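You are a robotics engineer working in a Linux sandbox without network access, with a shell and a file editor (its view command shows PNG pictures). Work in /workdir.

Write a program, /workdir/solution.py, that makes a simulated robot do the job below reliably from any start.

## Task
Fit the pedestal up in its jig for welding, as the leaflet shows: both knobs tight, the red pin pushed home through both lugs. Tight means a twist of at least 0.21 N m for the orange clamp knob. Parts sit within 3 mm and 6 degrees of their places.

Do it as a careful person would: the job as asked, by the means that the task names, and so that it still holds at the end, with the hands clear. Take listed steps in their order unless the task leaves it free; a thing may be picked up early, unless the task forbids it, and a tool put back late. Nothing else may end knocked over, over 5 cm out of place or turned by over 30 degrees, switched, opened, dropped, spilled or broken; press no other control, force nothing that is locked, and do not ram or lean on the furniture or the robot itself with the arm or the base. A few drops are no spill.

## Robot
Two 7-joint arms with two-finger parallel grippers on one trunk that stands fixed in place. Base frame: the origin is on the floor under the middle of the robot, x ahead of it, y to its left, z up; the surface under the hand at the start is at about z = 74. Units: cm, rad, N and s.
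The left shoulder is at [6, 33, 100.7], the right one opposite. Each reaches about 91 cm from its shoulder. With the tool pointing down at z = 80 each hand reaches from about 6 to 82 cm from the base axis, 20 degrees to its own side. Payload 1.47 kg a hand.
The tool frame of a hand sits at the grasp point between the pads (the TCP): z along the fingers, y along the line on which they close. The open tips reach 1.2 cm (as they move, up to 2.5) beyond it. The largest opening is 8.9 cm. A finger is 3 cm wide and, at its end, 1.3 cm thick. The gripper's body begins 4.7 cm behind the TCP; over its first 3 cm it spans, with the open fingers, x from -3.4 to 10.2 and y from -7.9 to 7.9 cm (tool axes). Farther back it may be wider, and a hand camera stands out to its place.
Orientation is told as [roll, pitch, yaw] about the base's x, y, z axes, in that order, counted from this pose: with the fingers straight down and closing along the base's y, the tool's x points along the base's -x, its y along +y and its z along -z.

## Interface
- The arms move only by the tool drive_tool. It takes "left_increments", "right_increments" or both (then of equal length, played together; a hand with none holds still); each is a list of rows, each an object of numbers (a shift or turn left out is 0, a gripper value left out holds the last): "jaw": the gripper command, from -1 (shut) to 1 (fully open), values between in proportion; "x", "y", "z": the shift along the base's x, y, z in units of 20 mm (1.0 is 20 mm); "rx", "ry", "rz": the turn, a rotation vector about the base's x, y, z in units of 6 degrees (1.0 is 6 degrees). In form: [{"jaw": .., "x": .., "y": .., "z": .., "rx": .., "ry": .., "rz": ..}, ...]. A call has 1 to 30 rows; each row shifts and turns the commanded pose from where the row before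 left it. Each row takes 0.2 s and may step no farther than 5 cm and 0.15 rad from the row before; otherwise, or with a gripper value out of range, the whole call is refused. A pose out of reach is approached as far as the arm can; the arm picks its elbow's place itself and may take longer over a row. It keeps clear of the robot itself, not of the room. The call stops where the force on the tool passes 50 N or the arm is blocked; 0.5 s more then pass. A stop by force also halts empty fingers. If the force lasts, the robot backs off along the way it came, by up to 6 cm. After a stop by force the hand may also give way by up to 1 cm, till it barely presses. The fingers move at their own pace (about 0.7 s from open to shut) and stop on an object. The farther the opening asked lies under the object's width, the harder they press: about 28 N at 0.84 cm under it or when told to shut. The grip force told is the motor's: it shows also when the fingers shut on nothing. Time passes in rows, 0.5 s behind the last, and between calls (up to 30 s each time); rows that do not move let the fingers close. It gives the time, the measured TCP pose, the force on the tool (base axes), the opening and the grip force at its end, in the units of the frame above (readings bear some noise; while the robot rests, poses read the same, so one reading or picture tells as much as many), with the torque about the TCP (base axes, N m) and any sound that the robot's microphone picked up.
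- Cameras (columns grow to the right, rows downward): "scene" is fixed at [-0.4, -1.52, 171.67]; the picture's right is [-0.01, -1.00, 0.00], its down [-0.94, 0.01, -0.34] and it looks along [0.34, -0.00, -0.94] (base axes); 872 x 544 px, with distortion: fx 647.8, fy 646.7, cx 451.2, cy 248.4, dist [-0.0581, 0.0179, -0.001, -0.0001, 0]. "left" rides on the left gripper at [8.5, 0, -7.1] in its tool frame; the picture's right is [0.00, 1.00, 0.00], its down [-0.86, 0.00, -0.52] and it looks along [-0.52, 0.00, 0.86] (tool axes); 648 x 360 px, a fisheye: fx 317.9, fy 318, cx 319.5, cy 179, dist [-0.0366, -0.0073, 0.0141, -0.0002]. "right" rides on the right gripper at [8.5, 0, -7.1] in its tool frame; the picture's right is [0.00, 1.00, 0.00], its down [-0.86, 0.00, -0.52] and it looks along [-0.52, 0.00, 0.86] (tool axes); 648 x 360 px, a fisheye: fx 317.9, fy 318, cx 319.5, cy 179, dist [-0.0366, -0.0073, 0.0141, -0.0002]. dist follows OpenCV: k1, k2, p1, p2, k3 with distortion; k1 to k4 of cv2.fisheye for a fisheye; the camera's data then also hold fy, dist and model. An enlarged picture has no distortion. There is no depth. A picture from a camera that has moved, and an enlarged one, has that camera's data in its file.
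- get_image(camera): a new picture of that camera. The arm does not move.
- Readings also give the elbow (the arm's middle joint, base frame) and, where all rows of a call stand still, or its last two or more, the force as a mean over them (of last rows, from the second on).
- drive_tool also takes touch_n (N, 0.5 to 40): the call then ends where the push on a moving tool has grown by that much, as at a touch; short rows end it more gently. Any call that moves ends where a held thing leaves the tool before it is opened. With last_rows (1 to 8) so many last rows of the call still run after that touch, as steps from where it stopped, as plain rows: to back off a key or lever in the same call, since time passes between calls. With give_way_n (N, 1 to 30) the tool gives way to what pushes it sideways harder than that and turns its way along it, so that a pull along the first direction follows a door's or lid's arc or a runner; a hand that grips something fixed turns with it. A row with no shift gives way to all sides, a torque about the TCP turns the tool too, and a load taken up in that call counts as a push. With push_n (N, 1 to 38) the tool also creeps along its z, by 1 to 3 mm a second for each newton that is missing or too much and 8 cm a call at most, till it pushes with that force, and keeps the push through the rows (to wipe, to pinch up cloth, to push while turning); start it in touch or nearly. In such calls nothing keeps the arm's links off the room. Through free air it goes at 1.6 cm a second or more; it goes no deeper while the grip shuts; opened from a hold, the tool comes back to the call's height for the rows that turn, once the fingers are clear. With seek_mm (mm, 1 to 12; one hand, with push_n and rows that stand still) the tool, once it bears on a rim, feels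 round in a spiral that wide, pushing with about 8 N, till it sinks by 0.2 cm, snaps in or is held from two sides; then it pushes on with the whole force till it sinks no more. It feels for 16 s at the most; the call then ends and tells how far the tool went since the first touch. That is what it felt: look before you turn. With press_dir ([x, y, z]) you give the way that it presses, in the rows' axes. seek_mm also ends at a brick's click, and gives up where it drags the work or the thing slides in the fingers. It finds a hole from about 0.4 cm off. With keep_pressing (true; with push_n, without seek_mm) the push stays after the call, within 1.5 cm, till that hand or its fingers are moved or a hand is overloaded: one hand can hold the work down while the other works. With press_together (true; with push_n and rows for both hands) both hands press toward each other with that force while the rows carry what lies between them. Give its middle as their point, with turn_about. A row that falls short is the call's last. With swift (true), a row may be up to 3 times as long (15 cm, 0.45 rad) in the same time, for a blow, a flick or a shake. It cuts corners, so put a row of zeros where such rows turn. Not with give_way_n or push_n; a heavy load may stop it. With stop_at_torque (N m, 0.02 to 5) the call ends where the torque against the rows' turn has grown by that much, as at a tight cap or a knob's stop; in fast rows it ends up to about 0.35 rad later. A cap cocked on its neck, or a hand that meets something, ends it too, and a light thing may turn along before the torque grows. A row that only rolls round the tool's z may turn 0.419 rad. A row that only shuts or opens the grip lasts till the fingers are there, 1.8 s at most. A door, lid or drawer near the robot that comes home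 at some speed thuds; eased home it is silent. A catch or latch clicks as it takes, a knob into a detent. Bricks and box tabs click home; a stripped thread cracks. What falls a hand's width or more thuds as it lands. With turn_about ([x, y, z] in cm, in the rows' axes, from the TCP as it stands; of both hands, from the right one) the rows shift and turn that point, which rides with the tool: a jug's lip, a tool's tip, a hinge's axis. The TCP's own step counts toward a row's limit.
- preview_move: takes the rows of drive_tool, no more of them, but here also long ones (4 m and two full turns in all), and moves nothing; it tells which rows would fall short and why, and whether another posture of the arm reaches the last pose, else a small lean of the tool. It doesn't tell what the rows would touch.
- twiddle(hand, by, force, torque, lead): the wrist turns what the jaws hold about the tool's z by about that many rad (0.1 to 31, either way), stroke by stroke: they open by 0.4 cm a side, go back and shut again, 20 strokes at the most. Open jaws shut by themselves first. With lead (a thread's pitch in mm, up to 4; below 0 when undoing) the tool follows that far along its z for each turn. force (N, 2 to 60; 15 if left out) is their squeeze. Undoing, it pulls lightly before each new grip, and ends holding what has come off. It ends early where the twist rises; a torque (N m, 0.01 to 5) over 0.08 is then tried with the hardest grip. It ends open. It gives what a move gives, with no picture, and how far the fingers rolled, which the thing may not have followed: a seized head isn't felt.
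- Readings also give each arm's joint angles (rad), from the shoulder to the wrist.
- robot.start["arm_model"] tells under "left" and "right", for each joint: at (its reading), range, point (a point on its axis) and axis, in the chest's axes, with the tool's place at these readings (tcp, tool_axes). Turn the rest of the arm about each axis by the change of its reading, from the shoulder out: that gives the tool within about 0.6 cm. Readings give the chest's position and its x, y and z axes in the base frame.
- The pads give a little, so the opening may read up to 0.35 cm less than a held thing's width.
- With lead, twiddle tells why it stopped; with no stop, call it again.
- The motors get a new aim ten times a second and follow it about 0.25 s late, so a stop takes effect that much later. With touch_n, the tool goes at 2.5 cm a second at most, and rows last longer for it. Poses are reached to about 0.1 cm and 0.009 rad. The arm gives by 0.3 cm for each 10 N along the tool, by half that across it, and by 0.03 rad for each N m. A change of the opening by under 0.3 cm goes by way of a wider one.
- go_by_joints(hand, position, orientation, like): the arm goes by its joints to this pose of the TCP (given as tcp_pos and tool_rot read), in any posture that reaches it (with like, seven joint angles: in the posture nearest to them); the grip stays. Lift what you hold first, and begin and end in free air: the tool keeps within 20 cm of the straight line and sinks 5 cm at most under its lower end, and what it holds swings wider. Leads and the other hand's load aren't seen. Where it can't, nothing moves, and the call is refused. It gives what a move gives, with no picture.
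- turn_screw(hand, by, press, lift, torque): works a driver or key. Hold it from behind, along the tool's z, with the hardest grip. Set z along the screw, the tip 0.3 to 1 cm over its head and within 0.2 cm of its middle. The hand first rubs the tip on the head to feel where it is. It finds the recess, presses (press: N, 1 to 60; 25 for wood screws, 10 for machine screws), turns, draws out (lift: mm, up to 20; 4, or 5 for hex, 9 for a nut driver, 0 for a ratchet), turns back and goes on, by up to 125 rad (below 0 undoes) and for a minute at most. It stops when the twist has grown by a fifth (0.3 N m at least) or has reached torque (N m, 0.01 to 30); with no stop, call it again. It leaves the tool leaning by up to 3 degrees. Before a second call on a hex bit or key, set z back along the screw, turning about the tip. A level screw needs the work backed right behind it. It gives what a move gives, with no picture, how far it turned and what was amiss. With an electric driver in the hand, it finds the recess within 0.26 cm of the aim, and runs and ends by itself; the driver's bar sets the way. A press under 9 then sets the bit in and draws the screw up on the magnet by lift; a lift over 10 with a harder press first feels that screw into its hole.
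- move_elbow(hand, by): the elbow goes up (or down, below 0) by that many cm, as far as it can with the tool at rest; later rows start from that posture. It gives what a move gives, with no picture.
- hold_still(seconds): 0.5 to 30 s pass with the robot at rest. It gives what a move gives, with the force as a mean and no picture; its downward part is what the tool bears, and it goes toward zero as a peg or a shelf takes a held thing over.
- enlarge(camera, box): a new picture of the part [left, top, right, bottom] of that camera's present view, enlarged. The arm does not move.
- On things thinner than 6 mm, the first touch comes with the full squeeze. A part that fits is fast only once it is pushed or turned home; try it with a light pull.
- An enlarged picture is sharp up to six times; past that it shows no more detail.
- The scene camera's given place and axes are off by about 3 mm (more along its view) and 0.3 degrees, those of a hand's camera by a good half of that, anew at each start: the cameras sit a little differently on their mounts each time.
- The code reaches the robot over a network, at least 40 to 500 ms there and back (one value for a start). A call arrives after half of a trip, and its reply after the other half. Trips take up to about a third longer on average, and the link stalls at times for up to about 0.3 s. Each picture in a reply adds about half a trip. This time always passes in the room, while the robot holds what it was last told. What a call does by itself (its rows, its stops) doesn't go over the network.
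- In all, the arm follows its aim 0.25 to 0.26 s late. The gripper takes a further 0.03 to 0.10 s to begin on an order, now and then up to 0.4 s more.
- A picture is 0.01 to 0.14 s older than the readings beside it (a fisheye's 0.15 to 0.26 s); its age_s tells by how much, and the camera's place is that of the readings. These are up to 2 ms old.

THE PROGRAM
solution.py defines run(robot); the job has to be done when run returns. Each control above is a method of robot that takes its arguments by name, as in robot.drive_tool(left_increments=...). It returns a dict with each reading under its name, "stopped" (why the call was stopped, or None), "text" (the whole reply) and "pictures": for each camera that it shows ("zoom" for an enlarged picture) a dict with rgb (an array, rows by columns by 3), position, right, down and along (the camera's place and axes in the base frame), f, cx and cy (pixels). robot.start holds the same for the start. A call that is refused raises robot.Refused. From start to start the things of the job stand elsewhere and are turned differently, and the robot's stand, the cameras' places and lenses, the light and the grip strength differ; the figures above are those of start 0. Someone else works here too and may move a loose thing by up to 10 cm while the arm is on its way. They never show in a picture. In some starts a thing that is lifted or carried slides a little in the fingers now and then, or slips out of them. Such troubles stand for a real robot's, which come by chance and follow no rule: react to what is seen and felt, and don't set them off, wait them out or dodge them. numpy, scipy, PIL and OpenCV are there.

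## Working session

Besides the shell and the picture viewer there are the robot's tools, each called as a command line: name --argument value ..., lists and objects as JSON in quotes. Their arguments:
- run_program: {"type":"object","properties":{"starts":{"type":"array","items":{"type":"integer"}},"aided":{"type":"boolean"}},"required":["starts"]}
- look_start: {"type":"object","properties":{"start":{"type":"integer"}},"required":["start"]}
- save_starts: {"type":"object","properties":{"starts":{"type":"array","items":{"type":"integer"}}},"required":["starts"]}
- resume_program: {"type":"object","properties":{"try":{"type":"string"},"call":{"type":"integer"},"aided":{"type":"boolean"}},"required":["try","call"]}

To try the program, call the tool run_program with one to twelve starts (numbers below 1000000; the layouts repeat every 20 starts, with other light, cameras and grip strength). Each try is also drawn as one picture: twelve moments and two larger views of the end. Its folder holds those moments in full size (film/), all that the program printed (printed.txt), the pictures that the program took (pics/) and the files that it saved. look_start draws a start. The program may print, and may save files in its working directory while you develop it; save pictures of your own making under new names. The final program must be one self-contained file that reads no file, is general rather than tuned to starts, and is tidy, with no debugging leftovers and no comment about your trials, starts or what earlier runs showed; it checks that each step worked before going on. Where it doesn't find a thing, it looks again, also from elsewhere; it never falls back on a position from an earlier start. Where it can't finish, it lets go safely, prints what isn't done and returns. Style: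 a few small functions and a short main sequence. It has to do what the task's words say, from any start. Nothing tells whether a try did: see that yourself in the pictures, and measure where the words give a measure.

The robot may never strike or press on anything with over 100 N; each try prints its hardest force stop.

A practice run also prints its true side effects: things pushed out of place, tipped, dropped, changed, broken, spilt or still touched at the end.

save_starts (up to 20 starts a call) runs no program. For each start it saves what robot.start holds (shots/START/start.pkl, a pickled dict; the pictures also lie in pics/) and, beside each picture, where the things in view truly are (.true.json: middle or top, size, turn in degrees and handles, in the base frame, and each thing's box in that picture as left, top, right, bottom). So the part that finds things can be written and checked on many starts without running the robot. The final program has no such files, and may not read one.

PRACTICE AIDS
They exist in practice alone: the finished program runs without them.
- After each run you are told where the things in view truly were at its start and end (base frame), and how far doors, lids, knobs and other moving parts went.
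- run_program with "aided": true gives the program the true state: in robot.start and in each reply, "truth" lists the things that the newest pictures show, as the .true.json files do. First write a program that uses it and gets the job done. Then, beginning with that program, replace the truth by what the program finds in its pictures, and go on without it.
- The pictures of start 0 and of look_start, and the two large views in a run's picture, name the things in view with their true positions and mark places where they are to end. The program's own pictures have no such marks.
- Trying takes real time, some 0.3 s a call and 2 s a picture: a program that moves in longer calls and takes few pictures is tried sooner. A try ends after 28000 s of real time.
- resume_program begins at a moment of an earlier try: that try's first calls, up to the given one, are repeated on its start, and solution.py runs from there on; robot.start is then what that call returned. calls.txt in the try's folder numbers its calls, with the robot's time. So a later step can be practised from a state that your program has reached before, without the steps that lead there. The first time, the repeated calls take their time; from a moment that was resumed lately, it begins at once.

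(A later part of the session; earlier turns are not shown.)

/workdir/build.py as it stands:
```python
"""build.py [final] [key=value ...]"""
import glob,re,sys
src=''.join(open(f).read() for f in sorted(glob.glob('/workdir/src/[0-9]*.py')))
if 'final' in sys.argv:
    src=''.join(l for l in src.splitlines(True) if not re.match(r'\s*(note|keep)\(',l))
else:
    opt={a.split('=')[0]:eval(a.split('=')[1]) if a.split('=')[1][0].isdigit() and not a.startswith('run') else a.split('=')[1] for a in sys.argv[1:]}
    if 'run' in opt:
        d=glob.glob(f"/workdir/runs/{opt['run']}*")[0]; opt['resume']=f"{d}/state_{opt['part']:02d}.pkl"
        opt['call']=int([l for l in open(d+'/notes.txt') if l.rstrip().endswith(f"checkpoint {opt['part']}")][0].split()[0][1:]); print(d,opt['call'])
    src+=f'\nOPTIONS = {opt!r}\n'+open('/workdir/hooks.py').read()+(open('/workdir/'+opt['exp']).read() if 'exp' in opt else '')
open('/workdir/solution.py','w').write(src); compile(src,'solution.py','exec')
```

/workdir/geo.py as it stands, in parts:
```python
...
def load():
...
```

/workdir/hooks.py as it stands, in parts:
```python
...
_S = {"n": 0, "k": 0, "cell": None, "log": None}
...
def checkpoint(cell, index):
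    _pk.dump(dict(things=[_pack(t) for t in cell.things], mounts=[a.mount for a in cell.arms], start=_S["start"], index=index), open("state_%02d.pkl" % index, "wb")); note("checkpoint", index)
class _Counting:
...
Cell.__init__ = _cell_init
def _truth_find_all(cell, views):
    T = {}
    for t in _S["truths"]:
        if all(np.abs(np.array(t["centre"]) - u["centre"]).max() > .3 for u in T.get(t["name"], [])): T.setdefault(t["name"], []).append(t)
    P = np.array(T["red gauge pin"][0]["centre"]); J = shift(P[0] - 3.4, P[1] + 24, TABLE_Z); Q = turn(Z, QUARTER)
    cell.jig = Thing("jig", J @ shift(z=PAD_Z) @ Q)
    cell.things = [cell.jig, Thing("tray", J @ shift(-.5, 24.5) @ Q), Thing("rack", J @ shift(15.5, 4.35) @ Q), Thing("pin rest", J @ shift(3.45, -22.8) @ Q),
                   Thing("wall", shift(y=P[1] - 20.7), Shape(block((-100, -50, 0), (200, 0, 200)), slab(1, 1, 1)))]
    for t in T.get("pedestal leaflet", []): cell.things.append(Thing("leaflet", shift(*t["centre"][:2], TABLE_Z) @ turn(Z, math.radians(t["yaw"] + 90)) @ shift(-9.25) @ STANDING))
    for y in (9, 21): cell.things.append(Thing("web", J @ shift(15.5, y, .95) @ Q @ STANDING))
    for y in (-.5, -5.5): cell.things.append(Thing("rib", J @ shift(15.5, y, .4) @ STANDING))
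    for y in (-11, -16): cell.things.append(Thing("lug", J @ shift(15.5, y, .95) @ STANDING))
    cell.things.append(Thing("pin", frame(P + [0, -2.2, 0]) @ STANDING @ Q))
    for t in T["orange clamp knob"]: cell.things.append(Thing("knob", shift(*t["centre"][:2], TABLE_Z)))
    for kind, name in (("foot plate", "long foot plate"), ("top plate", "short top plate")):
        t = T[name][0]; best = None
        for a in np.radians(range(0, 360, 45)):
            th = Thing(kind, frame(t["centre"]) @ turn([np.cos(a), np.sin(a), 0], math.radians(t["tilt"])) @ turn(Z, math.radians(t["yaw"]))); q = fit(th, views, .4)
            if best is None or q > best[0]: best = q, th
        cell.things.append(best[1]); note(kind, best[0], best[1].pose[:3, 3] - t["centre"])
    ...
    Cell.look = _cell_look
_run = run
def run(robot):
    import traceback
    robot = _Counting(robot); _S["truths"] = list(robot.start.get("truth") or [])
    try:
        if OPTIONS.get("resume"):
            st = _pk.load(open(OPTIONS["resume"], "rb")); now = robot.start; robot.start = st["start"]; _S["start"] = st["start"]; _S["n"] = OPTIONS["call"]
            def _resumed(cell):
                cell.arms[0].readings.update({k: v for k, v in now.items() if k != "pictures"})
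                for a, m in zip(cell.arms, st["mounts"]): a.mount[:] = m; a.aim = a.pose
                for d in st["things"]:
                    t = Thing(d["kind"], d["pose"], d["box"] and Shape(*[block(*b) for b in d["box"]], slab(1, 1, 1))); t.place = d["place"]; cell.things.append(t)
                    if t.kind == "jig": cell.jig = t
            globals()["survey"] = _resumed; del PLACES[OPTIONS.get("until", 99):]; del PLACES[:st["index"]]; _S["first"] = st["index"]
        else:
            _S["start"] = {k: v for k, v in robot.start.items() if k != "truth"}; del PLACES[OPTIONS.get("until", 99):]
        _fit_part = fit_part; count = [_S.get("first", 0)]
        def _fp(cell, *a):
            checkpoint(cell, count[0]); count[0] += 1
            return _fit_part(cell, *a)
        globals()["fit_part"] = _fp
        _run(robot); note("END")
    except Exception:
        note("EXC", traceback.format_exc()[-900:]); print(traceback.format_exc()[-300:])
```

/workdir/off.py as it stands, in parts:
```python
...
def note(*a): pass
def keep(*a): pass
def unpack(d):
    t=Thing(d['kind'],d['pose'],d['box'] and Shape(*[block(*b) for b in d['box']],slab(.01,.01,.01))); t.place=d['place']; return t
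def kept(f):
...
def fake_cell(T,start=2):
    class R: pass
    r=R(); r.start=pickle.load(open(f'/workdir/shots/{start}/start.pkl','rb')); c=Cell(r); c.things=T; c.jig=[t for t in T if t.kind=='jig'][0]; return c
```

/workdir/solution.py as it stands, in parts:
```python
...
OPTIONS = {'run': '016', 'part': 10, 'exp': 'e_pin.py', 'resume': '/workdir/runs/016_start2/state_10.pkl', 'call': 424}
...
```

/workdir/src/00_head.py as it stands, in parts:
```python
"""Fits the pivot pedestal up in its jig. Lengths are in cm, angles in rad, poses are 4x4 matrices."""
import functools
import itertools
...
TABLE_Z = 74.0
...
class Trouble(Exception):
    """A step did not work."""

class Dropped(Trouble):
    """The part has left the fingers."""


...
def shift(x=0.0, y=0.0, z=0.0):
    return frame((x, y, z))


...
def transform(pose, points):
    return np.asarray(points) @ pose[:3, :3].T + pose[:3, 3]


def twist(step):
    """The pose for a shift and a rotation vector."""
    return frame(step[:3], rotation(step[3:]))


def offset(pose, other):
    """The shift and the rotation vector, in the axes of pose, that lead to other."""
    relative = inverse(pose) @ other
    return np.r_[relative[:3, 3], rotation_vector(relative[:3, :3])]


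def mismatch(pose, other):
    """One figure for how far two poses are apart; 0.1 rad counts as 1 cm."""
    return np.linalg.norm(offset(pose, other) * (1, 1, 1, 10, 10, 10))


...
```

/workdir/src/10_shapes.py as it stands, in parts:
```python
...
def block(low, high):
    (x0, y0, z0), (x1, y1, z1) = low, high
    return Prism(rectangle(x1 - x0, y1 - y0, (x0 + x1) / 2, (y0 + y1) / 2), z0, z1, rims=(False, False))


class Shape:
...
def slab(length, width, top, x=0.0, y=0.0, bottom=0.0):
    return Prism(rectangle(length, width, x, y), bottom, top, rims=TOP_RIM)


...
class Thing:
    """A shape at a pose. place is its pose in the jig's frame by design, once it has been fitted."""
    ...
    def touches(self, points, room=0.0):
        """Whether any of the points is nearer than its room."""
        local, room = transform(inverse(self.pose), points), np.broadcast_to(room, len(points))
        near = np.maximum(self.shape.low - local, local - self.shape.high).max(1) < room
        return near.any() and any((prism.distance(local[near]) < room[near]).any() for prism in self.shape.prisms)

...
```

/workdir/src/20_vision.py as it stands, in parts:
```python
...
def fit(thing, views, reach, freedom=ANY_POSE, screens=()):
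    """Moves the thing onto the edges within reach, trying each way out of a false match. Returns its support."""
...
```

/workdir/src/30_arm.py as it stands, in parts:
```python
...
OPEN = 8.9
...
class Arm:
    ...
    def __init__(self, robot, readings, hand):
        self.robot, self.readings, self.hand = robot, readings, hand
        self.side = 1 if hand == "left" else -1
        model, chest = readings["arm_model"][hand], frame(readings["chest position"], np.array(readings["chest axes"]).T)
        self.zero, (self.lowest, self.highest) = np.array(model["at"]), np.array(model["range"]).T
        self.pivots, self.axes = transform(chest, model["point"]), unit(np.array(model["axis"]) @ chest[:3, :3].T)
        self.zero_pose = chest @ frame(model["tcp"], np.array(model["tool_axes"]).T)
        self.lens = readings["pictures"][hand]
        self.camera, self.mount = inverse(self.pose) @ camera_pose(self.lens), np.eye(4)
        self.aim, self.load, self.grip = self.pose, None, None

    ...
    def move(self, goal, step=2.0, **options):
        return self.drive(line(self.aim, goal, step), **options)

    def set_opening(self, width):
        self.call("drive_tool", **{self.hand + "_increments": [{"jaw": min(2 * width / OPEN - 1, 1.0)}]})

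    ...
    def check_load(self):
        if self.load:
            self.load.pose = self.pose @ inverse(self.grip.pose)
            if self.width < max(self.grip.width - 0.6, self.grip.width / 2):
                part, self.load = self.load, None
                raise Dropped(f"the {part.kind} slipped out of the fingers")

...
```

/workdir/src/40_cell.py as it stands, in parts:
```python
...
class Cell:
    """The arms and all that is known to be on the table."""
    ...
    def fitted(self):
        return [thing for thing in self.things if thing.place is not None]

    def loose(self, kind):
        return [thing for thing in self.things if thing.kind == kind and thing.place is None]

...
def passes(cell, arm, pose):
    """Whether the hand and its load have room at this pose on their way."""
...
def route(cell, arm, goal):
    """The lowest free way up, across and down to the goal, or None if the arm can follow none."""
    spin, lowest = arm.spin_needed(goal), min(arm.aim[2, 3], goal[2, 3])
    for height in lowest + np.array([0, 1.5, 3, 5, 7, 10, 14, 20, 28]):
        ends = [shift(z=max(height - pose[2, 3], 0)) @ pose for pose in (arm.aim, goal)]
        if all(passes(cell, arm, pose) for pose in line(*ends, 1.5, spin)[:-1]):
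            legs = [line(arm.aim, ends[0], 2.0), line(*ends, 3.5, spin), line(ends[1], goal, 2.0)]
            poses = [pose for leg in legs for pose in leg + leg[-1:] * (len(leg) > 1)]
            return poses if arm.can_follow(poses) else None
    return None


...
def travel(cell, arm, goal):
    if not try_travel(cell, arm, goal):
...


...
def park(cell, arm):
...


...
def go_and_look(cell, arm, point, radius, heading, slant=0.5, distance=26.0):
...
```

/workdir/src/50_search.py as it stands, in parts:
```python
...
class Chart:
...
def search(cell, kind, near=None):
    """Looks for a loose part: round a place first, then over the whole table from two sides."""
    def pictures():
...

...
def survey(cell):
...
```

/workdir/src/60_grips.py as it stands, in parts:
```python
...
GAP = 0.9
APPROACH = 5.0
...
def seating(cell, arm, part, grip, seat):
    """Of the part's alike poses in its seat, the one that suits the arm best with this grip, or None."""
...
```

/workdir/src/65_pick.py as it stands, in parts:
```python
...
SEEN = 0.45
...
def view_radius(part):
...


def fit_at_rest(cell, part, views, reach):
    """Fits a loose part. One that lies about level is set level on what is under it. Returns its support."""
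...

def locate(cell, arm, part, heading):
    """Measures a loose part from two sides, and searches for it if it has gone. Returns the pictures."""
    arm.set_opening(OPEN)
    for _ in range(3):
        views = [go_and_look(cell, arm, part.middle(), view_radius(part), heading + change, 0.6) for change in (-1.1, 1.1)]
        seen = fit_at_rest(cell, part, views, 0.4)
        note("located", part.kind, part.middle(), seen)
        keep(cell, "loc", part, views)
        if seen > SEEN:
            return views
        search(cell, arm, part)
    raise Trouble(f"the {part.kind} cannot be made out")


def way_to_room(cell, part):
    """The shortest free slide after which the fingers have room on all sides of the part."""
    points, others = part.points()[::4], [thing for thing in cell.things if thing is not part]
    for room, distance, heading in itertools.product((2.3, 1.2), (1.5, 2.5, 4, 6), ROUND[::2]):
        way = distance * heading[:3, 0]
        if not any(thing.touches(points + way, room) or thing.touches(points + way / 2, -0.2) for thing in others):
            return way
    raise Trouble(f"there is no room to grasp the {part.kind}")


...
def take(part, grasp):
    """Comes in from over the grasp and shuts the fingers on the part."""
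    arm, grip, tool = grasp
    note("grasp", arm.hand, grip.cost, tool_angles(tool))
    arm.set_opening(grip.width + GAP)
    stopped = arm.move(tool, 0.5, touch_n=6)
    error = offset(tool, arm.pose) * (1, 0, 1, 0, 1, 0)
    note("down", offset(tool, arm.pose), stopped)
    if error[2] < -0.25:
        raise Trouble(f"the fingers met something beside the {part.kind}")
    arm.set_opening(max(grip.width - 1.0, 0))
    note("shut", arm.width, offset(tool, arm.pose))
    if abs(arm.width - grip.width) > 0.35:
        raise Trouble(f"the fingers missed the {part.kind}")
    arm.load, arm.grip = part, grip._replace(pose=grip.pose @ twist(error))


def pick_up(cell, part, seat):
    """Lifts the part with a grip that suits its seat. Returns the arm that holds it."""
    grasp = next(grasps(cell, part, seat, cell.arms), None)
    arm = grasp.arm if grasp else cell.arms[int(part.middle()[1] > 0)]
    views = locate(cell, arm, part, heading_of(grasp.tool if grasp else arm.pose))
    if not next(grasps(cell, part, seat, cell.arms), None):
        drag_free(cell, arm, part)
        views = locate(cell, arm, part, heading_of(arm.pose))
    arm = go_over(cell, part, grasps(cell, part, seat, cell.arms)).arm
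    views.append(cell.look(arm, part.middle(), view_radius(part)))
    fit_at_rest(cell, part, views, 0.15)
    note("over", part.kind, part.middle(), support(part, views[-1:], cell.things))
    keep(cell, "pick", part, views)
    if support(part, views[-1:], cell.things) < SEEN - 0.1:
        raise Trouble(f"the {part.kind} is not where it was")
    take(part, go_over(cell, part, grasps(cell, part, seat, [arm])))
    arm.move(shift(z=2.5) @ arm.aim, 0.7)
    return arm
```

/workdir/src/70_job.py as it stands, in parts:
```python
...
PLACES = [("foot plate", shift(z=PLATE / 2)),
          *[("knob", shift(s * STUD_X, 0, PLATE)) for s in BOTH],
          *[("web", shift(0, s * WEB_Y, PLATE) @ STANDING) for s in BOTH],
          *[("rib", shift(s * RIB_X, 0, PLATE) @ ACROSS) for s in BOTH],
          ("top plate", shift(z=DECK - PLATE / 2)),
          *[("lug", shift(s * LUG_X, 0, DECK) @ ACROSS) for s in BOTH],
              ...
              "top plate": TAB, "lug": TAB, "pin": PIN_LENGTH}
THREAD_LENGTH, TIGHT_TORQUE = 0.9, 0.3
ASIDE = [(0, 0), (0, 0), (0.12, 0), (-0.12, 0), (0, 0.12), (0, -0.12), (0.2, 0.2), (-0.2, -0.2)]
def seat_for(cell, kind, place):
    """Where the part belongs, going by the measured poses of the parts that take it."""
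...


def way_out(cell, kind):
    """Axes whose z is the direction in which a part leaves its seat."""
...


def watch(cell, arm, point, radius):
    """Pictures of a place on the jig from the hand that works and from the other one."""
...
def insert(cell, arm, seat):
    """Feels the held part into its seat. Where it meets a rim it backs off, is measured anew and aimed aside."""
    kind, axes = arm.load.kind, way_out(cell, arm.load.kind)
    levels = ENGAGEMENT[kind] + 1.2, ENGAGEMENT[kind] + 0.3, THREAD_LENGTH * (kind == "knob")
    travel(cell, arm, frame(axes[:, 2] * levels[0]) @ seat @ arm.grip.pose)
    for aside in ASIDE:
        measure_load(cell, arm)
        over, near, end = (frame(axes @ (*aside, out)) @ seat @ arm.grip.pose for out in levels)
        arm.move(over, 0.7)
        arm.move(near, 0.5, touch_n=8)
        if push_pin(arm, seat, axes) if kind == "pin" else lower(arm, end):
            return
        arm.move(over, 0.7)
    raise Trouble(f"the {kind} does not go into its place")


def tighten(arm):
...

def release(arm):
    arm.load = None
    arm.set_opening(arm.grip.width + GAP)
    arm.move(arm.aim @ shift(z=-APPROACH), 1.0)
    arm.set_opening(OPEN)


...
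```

View /workdir/my/m.png

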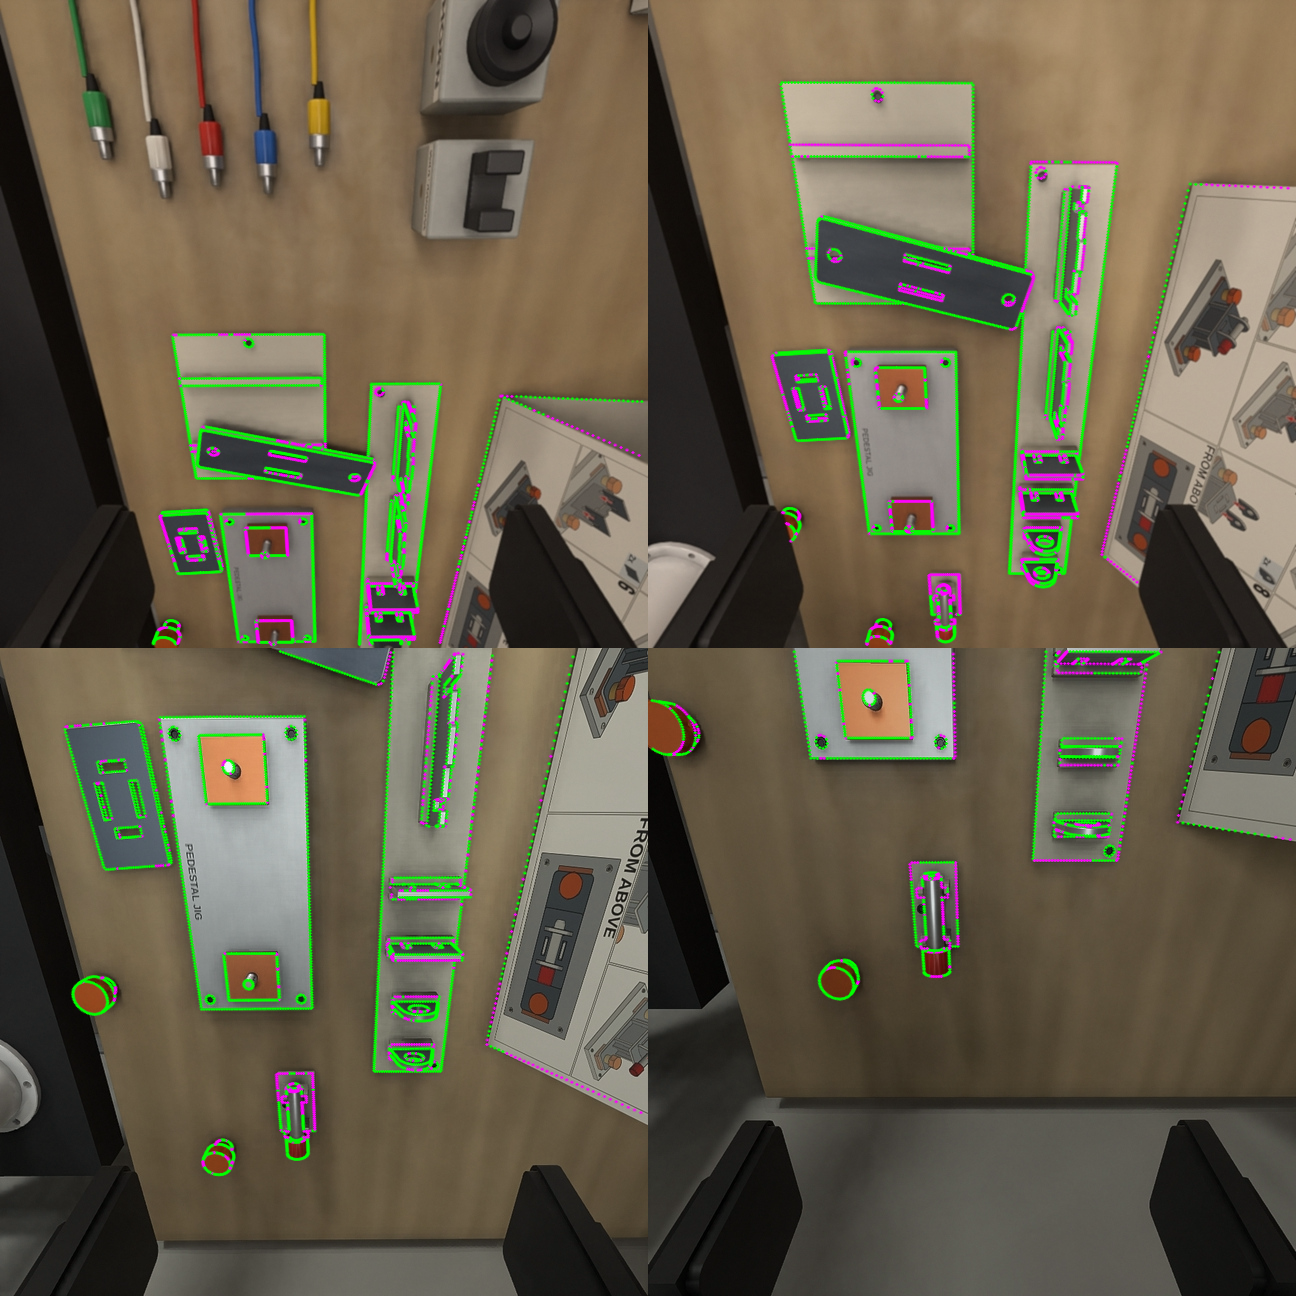

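```bash
cd /workdir && python3 - <<'E'
s=open('src/70_job.py').read()
a=s.index('def release(')
s=s[:a]+'''def seating_error(cell, part, seat, views):
    """Fits the part near the seat. Returns its support and how far off it is, as a share of what may pass."""
    part.pose = seat
    seen = fit(part, views, 0.15, (0.2, 0.2, 0.2, 0.05, 0.05, 0.05), cell.things)
    note("placed", part.kind, offset(seat, part.pose), seen)
    return seen, np.abs(offset(seat, part.pose) / (0.28, 0.28, 0.28, 0.1, 0.1, 0.1)).max()


def fit_part(cell, kind, place):
    seat = seat_for(cell, kind, place)
    part = min(cell.loose(kind), key=lambda thing: mismatch(thing.pose, seat), default=None) or search(cell, kind)
    arm = pick_up(cell, part, seat)
    insert(cell, arm, seating(cell, arm, part, arm.grip, seat))
    if kind == "knob":
        tighten(arm)
    release(arm)
    views = watch(cell, arm, transform(seat, part.shape.middle), view_radius(part))
    seen, error = seating_error(cell, part, seat, views)
    keep(cell, "placed", part, views)
    if seen < SEEN or error > 1:
        raise Lost(part, f"the {kind} does not sit in its place")
    part.place = place


def inspect(cell):
    """Checks the pedestal from four sides. Parts that have left their places count as loose again."""
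    middle = transform(cell.jig.pose, (0, 0, 4))
    views = [go_and_look(cell, arm, middle, 12, arm.side * heading, slant, 30.0) for arm in cell.arms
             for heading, slant in ((-0.7, 0.85), (-2.3, 0.6))]
    for part in cell.fitted():
        seen, error = seating_error(cell, part, cell.jig.pose @ part.place, views)
        if seen < SEEN - 0.15 or error > 1.5:
            part.place = None
    keep(cell, "inspect", None, views)


def free_hands(cell):
    """Puts back what is held, and draws the hands away from whatever they are near."""
    for arm in cell.arms:
        if arm.load:
            put_back(cell, arm)
        elif not passes(cell, arm, arm.pose):
            release(arm)


def still_to_fit(cell):
    return [(kind, place) for kind, place in PLACES if not any(part.place is place for part in cell.things)]


def assemble(cell):
    """Fits the parts in the leaflet's order, and takes stock after each setback and at the end."""
    setback = None
    for _ in range(MAX_SETBACKS):
        try:
            if setback:
                free_hands(cell)
            if isinstance(setback, Lost):
                find_again(cell, setback.part)
            if setback and cell.fitted():
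                inspect(cell)
            while still_to_fit(cell):
                fit_part(cell, *still_to_fit(cell)[0])
            inspect(cell)
            if not still_to_fit(cell):
                return
            setback = None
        except Trouble as trouble:
            note("SETBACK", trouble)
            setback = trouble
    raise setback or Trouble("parts do not stay in their places")


def run(robot):
    cell = Cell(robot)
    try:
        survey(cell)
        assemble(cell)
    except (Trouble, robot.Refused) as trouble:
        print(f"Stopped: {trouble}. Not fitted: {', '.join(kind for kind, _ in still_to_fit(cell))}.")
    with contextlib.suppress(Trouble, robot.Refused):
        free_hands(cell)
    for arm in cell.arms:
        with contextlib.suppress(Trouble, robot.Refused):
            park(cell, arm)
'''
s=s.replace('THREAD_LENGTH, TIGHT_TORQUE = 0.9, 0.3','THREAD_LENGTH, TIGHT_TORQUE, MAX_SETBACKS = 0.9, 0.3, 5')
s=s.replace('''    kind, axes = arm.load.kind, way_out(cell, arm.load.kind)
''','''    kind, axes = arm.load.kind, way_out(cell, arm.load.kind)
    if seat is None:
        raise Trouble(f"the {kind} cannot be set down with this grip")
''')
open('src/70_job.py','w').write(s)

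s=open('src/00_head.py').read()
s=s.replace('''class Dropped(Trouble):
    """The part has left the fingers."""
''','''class Lost(Trouble):
    """A part is not where it was taken to be."""

    def __init__(self, part, message):
        super().__init__(message)
        self.part = part
''').replace('import functools','import contextlib\nimport functools')
open('src/00_head.py','w').write(s)
s=open('src/30_arm.py').read()
s=s.replace('raise Dropped(f"the {part.kind}','raise Lost(part, f"the {part.kind}')
s=s.replace('self.aim, self.load, self.grip = self.pose, None, None','self.aim, self.load, self.grip, self.origin = self.pose, None, None, None')
open('src/30_arm.py','w').write(s)

s=open('src/65_pick.py').read()
a=s.index('def locate('); b=s.index('def way_to_room(')
s=s[:a]+'''def locate(cell, arm, part, heading):
    """Measures a loose part from two sides. Returns the pictures."""
    arm.set_opening(OPEN)
    views = [go_and_look(cell, arm, part.middle(), view_radius(part), heading + change, 0.6) for change in (-1.1, 1.1)]
    seen = fit_at_rest(cell, part, views, 0.4)
    note("located", part.kind, part.middle(), seen)
    keep(cell, "loc", part, views)
    if seen < SEEN:
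        raise Lost(part, f"the {part.kind} is not where it was")
    return views


def find_again(cell, part):
    if part in cell.things:
        cell.things.remove(part)
        search(cell, part.kind, np.r_[part.middle()[:2], TABLE_Z])


'''+s[b:]
s=s.replace('''        raise Trouble(f"the {part.kind} is not where it was")''','''        raise Lost(part, f"the {part.kind} is not where it was")''')
s=s.replace('''    arm.load, arm.grip = part, grip._replace(pose=grip.pose @ twist(error))
''','''    arm.load, arm.grip, arm.origin = part, grip._replace(pose=grip.pose @ twist(error)), part.pose


def release(arm):
    arm.load = None
    arm.set_opening(min(arm.width + GAP, OPEN))
    arm.move(arm.aim @ shift(z=-APPROACH), 1.0, touch_n=15)
    arm.set_opening(OPEN)


def put_back(cell, arm):
    """Sets the held part down where it was taken from."""
    tool = arm.origin @ arm.grip.pose
    travel(cell, arm, shift(z=2.5) @ tool)
    arm.move(shift(z=-0.2) @ tool, 0.25, touch_n=6)
    release(arm)
''')
s=s.replace('''        if not any(thing.touches(points + way, room)''','''        on_table = (part.middle() + way)[0] > cell.corner[0] + 3
        if on_table and not any(thing.touches(points + way, room)''')
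open('src/65_pick.py','w').write(s)

s=open('src/40_cell.py').read()
s=s.replace('''    for height in lowest + np.array([0, 1.5, 3, 5, 7, 10, 14, 20, 28]):''','''    for height in lowest + np.array([0, 1.5, 3, 5, 7, 10, 14, 20, 28]):''')
open('src/40_cell.py','w').write(s)

s=open('hooks.py').read()
a=s.index('def _truth_find_all'); 
s=s[:a]+'''_run = run
def run(robot):
    import traceback
    robot = _Counting(robot)
    try:
        count = [0]
        if OPTIONS.get("resume"):
            st = _pk.load(open(OPTIONS["resume"], "rb")); now = robot.start; robot.start = st["start"]; _S["start"] = st["start"]; _S["n"] = OPTIONS["call"]; count[0] = st["index"]
            def _resumed(cell):
                cell.arms[0].readings.update({k: v for k, v in now.items() if k != "pictures"}); cell.corner = st.get("corner", np.array([20., -58]))
                for a, m in zip(cell.arms, st["mounts"]): a.mount[:] = m; a.aim = a.pose
                for d in st["things"]:
                    t = Thing(d["kind"], d["pose"], d["box"] and Shape(*[block(*b) for b in d["box"]])); cell.things.append(t)
                    if d["place"] is not None: t.place = min((p for k, p in PLACES if k == t.kind), key=lambda p: mismatch(p, d["place"]))
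                    if t.kind == "jig": cell.jig = t
            globals()["survey"] = _resumed
        else:
            _S["start"] = {k: v for k, v in robot.start.items() if k != "truth"}
        del PLACES[OPTIONS.get("until", 99):]
        _fit_part = fit_part
        def _fp(cell, *a):
            checkpoint(cell, count[0]); count[0] += 1
            return _fit_part(cell, *a)
        globals()["fit_part"] = _fp
        _run(robot); note("END")
    except Exception:
        note("EXC", traceback.format_exc()[-900:]); print(traceback.format_exc()[-300:])
'''
s=s.replace('start=_S["start"], index=index)','start=_S["start"], index=index, corner=cell.corner)')
open('hooks.py','w').write(s)
s=open('off.py').read()
s=s.replace(",slab(.01,.01,.01))",")").replace("c.things=T;","c.things=T; c.corner=np.array([20.,-58]);")
open('off.py','w').write(s)
E
python3 build.py; df -h /workdir | tail -1; du -sh runs
```

```text
/dev/vda        252G  1.9G   80G   3% /
434M	runs
```

run_program --starts '[0,1,3,4,5,6]'

```text
start 0: the program ran to its end; ended at 1325 s after 663 calls; force stops 0; side effects: none; picture: runs/019_start0/film.png
truly, at the start (base frame, cm): long foot plate middle [26.6, 17.5, 75.0], turned 113.0 degrees; short top plate middle [41.4, 25.8, 75.7], turned -94.0 degrees; long web middle [52.5, 18.0, 77.5], turned -90.0 degrees; cross rib middle [52.5, -3.5, 76.9], turned -90.0 degrees; eye lug middle [52.5, -14.0, 76.8], turned -90.0 degrees; long web middle [52.5, 6.0, 77.5], turned -90.0 degrees; cross rib middle [52.5, -8.5, 76.9], turned -90.0 degrees; eye lug middle [52.5, -19.0, 76.8], turned -90.0 degrees; red gauge pin middle [40.4, -27.0, 76.4], turned 0.0 degrees; orange clamp knob middle [43.2, -35.6, 75.6], turned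 -47.0 degrees; orange clamp knob middle [61.3, -19.9, 75.6], turned 80.0 degrees; pedestal leaflet middle [68.6, 5.1, 87.3], turned -91.0 degrees; blue plug middle [39.3, 45.2, 74.8], turned 0.0 degrees; red plug middle [34.9, 45.8, 74.8], turned 0.0 degrees; yellow plug middle [43.7, 47.2, 74.8], turned 0.0 degrees; white plug middle [30.5, 44.9, 74.8], turned 0.0 degrees
truly, at the end (base frame, cm): long foot plate middle [37.0, -3.0, 76.7], turned -90.0 degrees; short top plate middle [37.0, -2.9, 82.3], turned 90.0 degrees; long web middle [35.6, -2.9, 79.5], turned 90.0 degrees; cross rib middle [37.0, 0.5, 79.5], turned -90.0 degrees; eye lug middle [52.5, -14.0, 76.8], turned -90.0 degrees; long web middle [38.4, -2.9, 79.5], turned -90.0 degrees; cross rib middle [37.0, -6.4, 79.5], turned -90.0 degrees; eye lug middle [52.5, -19.0, 76.8], turned -90.0 degrees; red gauge pin middle [40.4, -27.0, 76.4], turned 0.0 degrees; orange clamp knob middle [37.0, -11.0, 78.6], turned -55.0 degrees; orange clamp knob middle [37.0, 5.0, 78.6], turned -46.0 degrees; pedestal leaflet middle [71.5, 3.7, 87.3], turned -84.0 degrees
Stopped: the right arm did not arrive. Not fitted: lug, lug, pin.

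start 1: the program ran to its end; ended at 93 s after 43 calls; force stops 2, the hardest at 65 N; side effects: none; picture: runs/019_start1/film.png
truly, at the start (base frame, cm): long foot plate middle [33.4, 6.6, 75.5], turned -107.0 degrees; short top plate middle [48.4, -4.7, 75.3], turned 101.0 degrees; long web middle [57.5, 3.0, 77.5], turned -90.0 degrees; cross rib middle [57.5, -18.5, 76.9], turned -90.0 degrees; eye lug middle [57.5, -29.0, 76.8], turned -90.0 degrees; long web middle [57.5, -9.0, 77.5], turned -90.0 degrees; cross rib middle [57.5, -23.5, 76.9], turned -90.0 degrees; eye lug middle [57.5, -34.0, 76.8], turned -90.0 degrees; red gauge pin middle [45.4, -42.0, 76.4], turned 0.0 degrees; orange clamp knob middle [58.1, -43.2, 75.6], turned 165.0 degrees; orange clamp knob middle [38.6, -55.9, 75.6], turned -165.0 degrees; blue plug middle [44.3, 30.1, 74.8], turned 0.0 degrees; red plug middle [39.9, 30.7, 74.8], turned 0.0 degrees; white plug middle [35.5, 29.8, 74.8], turned 0.0 degrees; yellow plug middle [48.7, 32.1, 74.8], turned 0.0 degrees; pedestal leaflet middle [76.6, -25.7, 87.3], turned -81.0 degrees
truly, at the end (base frame, cm): long foot plate middle [33.4, 6.6, 75.5], turned -107.0 degrees; short top plate middle [48.4, -4.7, 75.3], turned 101.0 degrees; long web middle [57.5, 3.0, 77.5], turned -90.0 degrees; cross rib middle [57.5, -18.5, 76.9], turned -90.0 degrees; eye lug middle [57.5, -29.0, 76.8], turned -90.0 degrees; long web middle [57.5, -9.0, 77.5], turned -90.0 degrees; cross rib middle [57.5, -23.5, 76.9], turned -90.0 degrees; eye lug middle [57.5, -34.0, 76.8], turned -90.0 degrees; red gauge pin middle [45.4, -42.0, 76.4], turned 0.0 degrees; orange clamp knob middle [58.1, -43.2, 75.6], turned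 165.0 degrees; orange clamp knob middle [38.6, -55.9, 75.6], turned -165.0 degrees; pedestal leaflet middle [76.6, -25.7, 87.3], turned -81.0 degrees
Stopped: the left arm did not arrive. Not fitted: foot plate, knob, knob, web, web, rib, rib, top plate, lug, lug, pin.

start 3: the program ran to its end; ended at 108 s after 44 calls; force stops 0; side effects: none; picture: runs/019_start3/film.png
truly, at the start (base frame, cm): long foot plate middle [39.1, 5.3, 75.7], turned 102.0 degrees; short top plate middle [53.0, 14.3, 75.1], turned -40.0 degrees; long web middle [62.5, 3.0, 77.5], turned -90.0 degrees; cross rib middle [62.5, -18.5, 76.9], turned -90.0 degrees; eye lug middle [62.5, -29.0, 76.8], turned -90.0 degrees; long web middle [62.5, -9.0, 77.5], turned -90.0 degrees; cross rib middle [62.5, -23.5, 76.9], turned -90.0 degrees; eye lug middle [62.5, -34.0, 76.8], turned -90.0 degrees; red gauge pin middle [50.4, -42.0, 76.4], turned 0.0 degrees; orange clamp knob middle [38.1, -22.3, 75.6], turned 36.0 degrees; orange clamp knob middle [36.1, -32.0, 75.6], turned 136.0 degrees; blue plug middle [49.3, 30.1, 74.8], turned 0.0 degrees; white plug middle [40.5, 29.8, 74.8], turned 0.0 degrees; red plug middle [44.9, 30.7, 74.8], turned 0.0 degrees; pedestal leaflet middle [83.9, -15.3, 87.3], turned -95.0 degrees; yellow plug middle [53.7, 32.1, 74.8], turned 0.0 degrees
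truly, at the end (base frame, cm): long foot plate middle [39.1, 5.3, 75.7], turned 102.0 degrees; short top plate middle [53.0, 14.3, 75.1], turned -40.0 degrees; long web middle [62.5, 3.0, 77.5], turned -90.0 degrees; cross rib middle [62.5, -18.5, 76.9], turned -90.0 degrees; eye lug middle [62.5, -29.0, 76.8], turned -90.0 degrees; long web middle [62.5, -9.0, 77.5], turned -90.0 degrees; cross rib middle [62.5, -23.5, 76.9], turned -90.0 degrees; eye lug middle [62.5, -34.0, 76.8], turned -90.0 degrees; red gauge pin middle [50.4, -42.0, 76.4], turned 0.0 degrees; orange clamp knob middle [38.1, -22.3, 75.6], turned 36.0 degrees; orange clamp knob middle [36.1, -32.0, 75.6], turned 136.0 degrees
Stopped: the left arm did not arrive. Not fitted: foot plate, knob, knob, web, web, rib, rib, top plate, lug, lug, pin.

start 4: the program ran to its end; ended at 101 s after 42 calls; force stops 0; side effects: none; picture: runs/019_start4/film.png
truly, at the start (base frame, cm): long foot plate middle [39.6, 12.6, 75.7], turned -80.0 degrees; short top plate middle [53.5, 17.0, 75.4], turned -31.0 degrees; long web middle [62.5, 8.0, 77.5], turned -90.0 degrees; cross rib middle [62.5, -13.5, 76.9], turned -90.0 degrees; eye lug middle [62.5, -24.0, 76.8], turned -90.0 degrees; long web middle [62.5, -4.0, 77.5], turned -90.0 degrees; cross rib middle [62.5, -18.5, 76.9], turned -90.0 degrees; eye lug middle [62.5, -29.0, 76.8], turned -90.0 degrees; red gauge pin middle [50.4, -37.0, 76.4], turned 0.0 degrees; orange clamp knob middle [38.3, -2.0, 75.6], turned -64.0 degrees; orange clamp knob middle [49.4, -27.9, 75.6], turned 86.0 degrees; blue plug middle [49.3, 35.2, 74.8], turned 0.0 degrees; white plug middle [40.5, 34.9, 74.8], turned 0.0 degrees; red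 plug middle [44.9, 35.8, 74.8], turned 0.0 degrees; yellow plug middle [53.7, 37.2, 74.8], turned 0.0 degrees; green plug middle [36.1, 37.8, 74.8], turned 0.0 degrees
truly, at the end (base frame, cm): long foot plate middle [39.6, 12.6, 75.7], turned -80.0 degrees; short top plate middle [53.5, 17.0, 75.4], turned -31.0 degrees; long web middle [62.5, 8.0, 77.5], turned -90.0 degrees; cross rib middle [62.5, -13.5, 76.9], turned -90.0 degrees; eye lug middle [62.5, -24.0, 76.8], turned -90.0 degrees; long web middle [62.5, -4.0, 77.5], turned -90.0 degrees; cross rib middle [62.5, -18.5, 76.9], turned -90.0 degrees; eye lug middle [62.5, -29.0, 76.8], turned -90.0 degrees; red gauge pin middle [50.4, -37.0, 76.4], turned 0.0 degrees; orange clamp knob middle [38.3, -2.0, 75.6], turned -64.0 degrees; orange clamp knob middle [49.4, -27.9, 75.6], turned 86.0 degrees; white plug middle [40.5, 34.9, 74.8], turned 0.0 degrees; red plug middle [44.9, 35.8, 74.8], turned 0.0 degrees; green plug middle [36.1, 37.8, 74.8], turned 0.0 degrees; blue plug middle [49.3, 35.2, 74.8], turned 0.0 degrees; yellow plug middle [53.7, 37.2, 74.8], turned 0.0 degrees
Stopped: the left arm did not arrive. Not fitted: foot plate, knob, knob, web, web, rib, rib, top plate, lug, lug, pin.

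start 5: the program ran to its end; ended at 1466 s after 736 calls; force stops 0; side effects: none; picture: runs/019_start5/film.png
truly, at the start (base frame, cm): long foot plate middle [51.3, 17.1, 75.5], turned -138.0 degrees; short top plate middle [38.1, -8.3, 75.2], turned 21.0 degrees; long web middle [62.5, 8.0, 77.5], turned -90.0 degrees; cross rib middle [62.5, -13.5, 76.9], turned -90.0 degrees; eye lug middle [62.5, -24.0, 76.8], turned -90.0 degrees; long web middle [62.5, -4.0, 77.5], turned -90.0 degrees; cross rib middle [62.5, -18.5, 76.9], turned -90.0 degrees; eye lug middle [62.5, -29.0, 76.8], turned -90.0 degrees; red gauge pin middle [50.4, -37.0, 76.4], turned 0.0 degrees; orange clamp knob middle [42.7, -30.2, 75.6], turned -110.0 degrees; orange clamp knob middle [59.1, -38.6, 75.6], turned 24.0 degrees; pedestal leaflet middle [83.2, -16.4, 87.3], turned -89.0 degrees; blue plug middle [49.3, 35.2, 74.8], turned 0.0 degrees; red plug middle [44.9, 35.8, 74.8], turned 0.0 degrees; white plug middle [40.5, 34.9, 74.8], turned 0.0 degrees; yellow plug middle [53.7, 37.2, 74.8], turned 0.0 degrees
truly, at the end (base frame, cm): long foot plate middle [47.0, -13.0, 76.7], turned -90.0 degrees; short top plate middle [47.1, -12.9, 82.3], turned 90.0 degrees; long web middle [45.7, -12.9, 79.5], turned -90.0 degrees; cross rib middle [47.1, -9.6, 79.5], turned -90.0 degrees; eye lug middle [47.1, -13.2, 83.2], turned -90.0 degrees; long web middle [48.5, -13.0, 79.5], turned -90.0 degrees; cross rib middle [47.1, -16.3, 79.5], turned -90.0 degrees; eye lug middle [47.1, -10.2, 84.6], turned -90.0 degrees; red gauge pin middle [50.5, -37.2, 76.4], turned 1.0 degrees; orange clamp knob middle [47.0, -21.0, 78.6], turned 95.0 degrees;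 orange clamp knob middle [47.0, -5.0, 78.6], turned -70.0 degrees
Stopped: there is no room to grasp the lug. Not fitted: lug, pin.

start 6: the program ran to its end; ended at 942 s after 348 calls; force stops 0; side effects: none; picture: runs/019_start6/film.png
truly, at the start (base frame, cm): long foot plate middle [45.7, 1.2, 75.3], turned -177.0 degrees; short top plate middle [50.6, 18.9, 75.1], turned -85.0 degrees; long web middle [57.5, 8.0, 77.5], turned -90.0 degrees; cross rib middle [57.5, -13.5, 76.9], turned -90.0 degrees; eye lug middle [57.5, -24.0, 76.8], turned -90.0 degrees; long web middle [57.5, -4.0, 77.5], turned -90.0 degrees; cross rib middle [57.5, -18.5, 76.9], turned -90.0 degrees; eye lug middle [57.5, -29.0, 76.8], turned -90.0 degrees; red gauge pin middle [45.4, -37.0, 76.4], turned 0.0 degrees; orange clamp knob middle [34.0, -26.4, 75.6], turned 177.0 degrees; orange clamp knob middle [29.4, -19.0, 75.6], turned 45.0 degrees; pedestal leaflet middle [76.8, -7.0, 87.3], turned -99.0 degrees
truly, at the end (base frame, cm): long foot plate middle [42.0, -13.0, 76.7], turned -90.0 degrees; short top plate middle [50.6, 18.9, 75.1], turned -85.0 degrees; long web middle [57.5, 8.0, 77.5], turned -90.0 degrees; cross rib middle [57.5, -13.5, 76.9], turned -90.0 degrees; eye lug middle [57.5, -24.0, 76.8], turned -90.0 degrees; long web middle [50.4, -5.8, 74.9], turned -90.0 degrees; cross rib middle [57.5, -18.5, 76.9], turned -90.0 degrees; eye lug middle [57.5, -29.0, 76.8], turned -90.0 degrees; red gauge pin middle [45.4, -37.0, 76.4], turned 0.0 degrees; orange clamp knob middle [42.0, -5.0, 78.6], turned -159.0 degrees; orange clamp knob middle [42.0, -21.0, 78.6], turned -115.0 degrees
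Stopped: there is no room to grasp the web. Not fitted: web, web, rib, rib, top plate, lug, lug, pin.
```

```bash
cd /workdir; for f in runs/019*/notes.txt; do echo "== $f"; grep -E "find |SETBACK|EXC|END" $f | sed 's/  */ /g; s/\[ /[/g' | cut -c1-130; done
```

```text
== runs/019_start0/notes.txt
#18 t29 c15 find jig 0.644 [37.068 -2.599 76.36 ] [0.19 0.52 0.64 0.64 0.64]
#18 t29 c21 find leaflet 0.514 [68.101 1.489 74. ] [0.18 0.36 0.44 0.44 0.51]
#59 t115 c35 find rack 0.601 [52.425 1.932 74. ] [0.39 0.5 0.6 0.6 0.6 ]
#59 t115 c41 find tray 0.544 [36.475 21.599 74. ] [0.16 0.19 0.28 0.3 0.54]
#59 t115 c51 find foot plate 0.724 [26.613 17.448 75.03 ] [0.35 0.49 0.67 0.68 0.72]
#59 t115 c57 find top plate 0.729 [41.337 25.827 75.513] [0.32 0.4 0.4 0.5 0.73]
#59 t115 c62 find knob 0.791 [43.186 -35.703 73.876] [0.71 0.72 0.72 0.79 0.79]
#59 t115 c68 find knob 0.719 [61.232 -19.962 73.879] [0.18 0.24 0.71 0.72 0.72]
#59 t115 c74 find pin 0.513 [40.391 -29.032 76.259] [0.05 0.14 0.18 0.51 0.51]
#109 t240 c81 SETBACK the right arm did not arrive
#386 t949 c110 SETBACK the web does not go into its place
#654 t1313 c146 SETBACK the right arm did not arrive
#656 t1315 c146 SETBACK the right arm did not arrive
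#658 t1317 c146 SETBACK the right arm did not arrive
#663 t1325 c147 END
== runs/019_start1/notes.txt
#18 t25 c15 find jig 0.690 [41.976 -18.038 76.36 ] [0.22 0.33 0.37 0.69 0.69]
#18 t25 c22 find leaflet 0.642 [68.091 -27.255 74. ] [0.33 0.34 0.38 0.41 0.64]
#43 t93 c24 END
== runs/019_start3/notes.txt
#18 t28 c19 find jig 0.617 [46.756 -17.994 76.36 ] [0.21 0.27 0.3 0.55 0.62]
#18 t28 c26 find leaflet 0.290 [29.958 22.687 74. ] [0.14 0.16 0.18 0.23 0.29]
#44 t108 c28 END
== runs/019_start4/notes.txt
#18 t29 c18 find jig 0.562 [46.936 -12.792 76.36 ] [0.22 0.53 0.56 0.56 0.56]
#18 t29 c26 find leaflet 0.277 [30.073 22.915 74. ] [0.18 0.18 0.18 0.19 0.28]
#42 t100 c28 END
== runs/019_start5/notes.txt
#18 t25 c17 find jig 0.549 [47.038 -13.025 76.36 ] [0.22 0.53 0.53 0.55 0.55]
#18 t25 c27 find leaflet 0.262 [30.239 22.714 74. ] [0.1 0.13 0.15 0.15 0.26]
#57 t117 c43 find rack 0.513 [62.443 -8.634 74. ] [0.3 0.43 0.51 0.51 0.51]
#57 t117 c47 find tray 0.548 [46.553 11.549 74. ] [0.29 0.3 0.35 0.55 0.55]
#57 t117 c58 find foot plate 0.732 [51.355 16.852 75.234] [0.72 0.72 0.73 0.73 0.73]
#57 t117 c68 find top plate 0.689 [38.122 -8.428 75.035] [0.44 0.51 0.63 0.65 0.69]
#57 t117 c72 find knob 0.758 [59.111 -38.644 73.81 ] [0.23 0.73 0.74 0.76 0.76]
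#57 t117 c75 find knob 0.738 [42.655 -30.089 73.897] [0.12 0.14 0.23 0.73 0.74]
#57 t117 c78 find pin 0.455 [50.451 -39.166 75.936] [0.29 0.35 0.36 0.36 0.46]
#587 t1185 c127 SETBACK the pin is stuck
#625 t1262 c139 SETBACK the lug is not where it was
#635 t1278 c143 find lug 0.722 [44.536 -15.553 76.48 ] [0.15 0.23 0.58 0.59 0.72]
#666 t1334 c150 SETBACK the lug is not where it was
#676 t1351 c154 find lug 0.624 [44.544 -19.21 76.812] [0. 0.12 0.32 0.53 0.62]
#703 t1402 c162 SETBACK there is no room to grasp the lug
#730 t1455 c169 SETBACK there is no room to grasp the lug
#736 t1466 c169 END
== runs/019_start6/notes.txt
#18 t27 c16 find jig 0.612 [42.052 -12.918 76.361] [0.3 0.56 0.56 0.61 0.61]
#18 t27 c22 find leaflet 0.682 [68.428 -1.724 74. ] [0.23 0.26 0.35 0.38 0.68]
#57 t118 c35 find rack 0.575 [57.551 -8.581 74. ] [0.35 0.44 0.54 0.57 0.57]
#57 t118 c42 find tray 0.535 [41.553 11.562 74. ] [0.2 0.3 0.31 0.53 0.53]
#57 t118 c55 find foot plate 0.738 [45.726 1.331 75.412] [0.53 0.65 0.74 0.74 0.74]
#57 t118 c61 find top plate 0.725 [50.67 18.912 75.043] [0.47 0.49 0.57 0.7 0.72]
#57 t118 c66 find knob 0.760 [29.537 -18.821 74. ] [0.73 0.74 0.74 0.76 0.76]
#57 t118 c73 find knob 0.738 [34.062 -26.284 73.912] [0.23 0.23 0.73 0.74 0.74]
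#57 t118 c78 find pin 0.469 [45.526 -38.877 76.289] [0.11 0.3 0.38 0.43 0.47]
#115 t237 c87 SETBACK the fingers met something beside the knob
#236 t731 c102 SETBACK the web slipped out of the fingers
#249 t751 c108 find web 0.663 [52.882 -5.783 74.141] [0.12 0.51 0.54 0.54 0.66]
#280 t814 c113 SETBACK there is no room to grasp the web
#311 t872 c118 SETBACK there is no room to grasp the web
#342 t930 c123 SETBACK there is no room to grasp the web
#348 t942 c123 END
```

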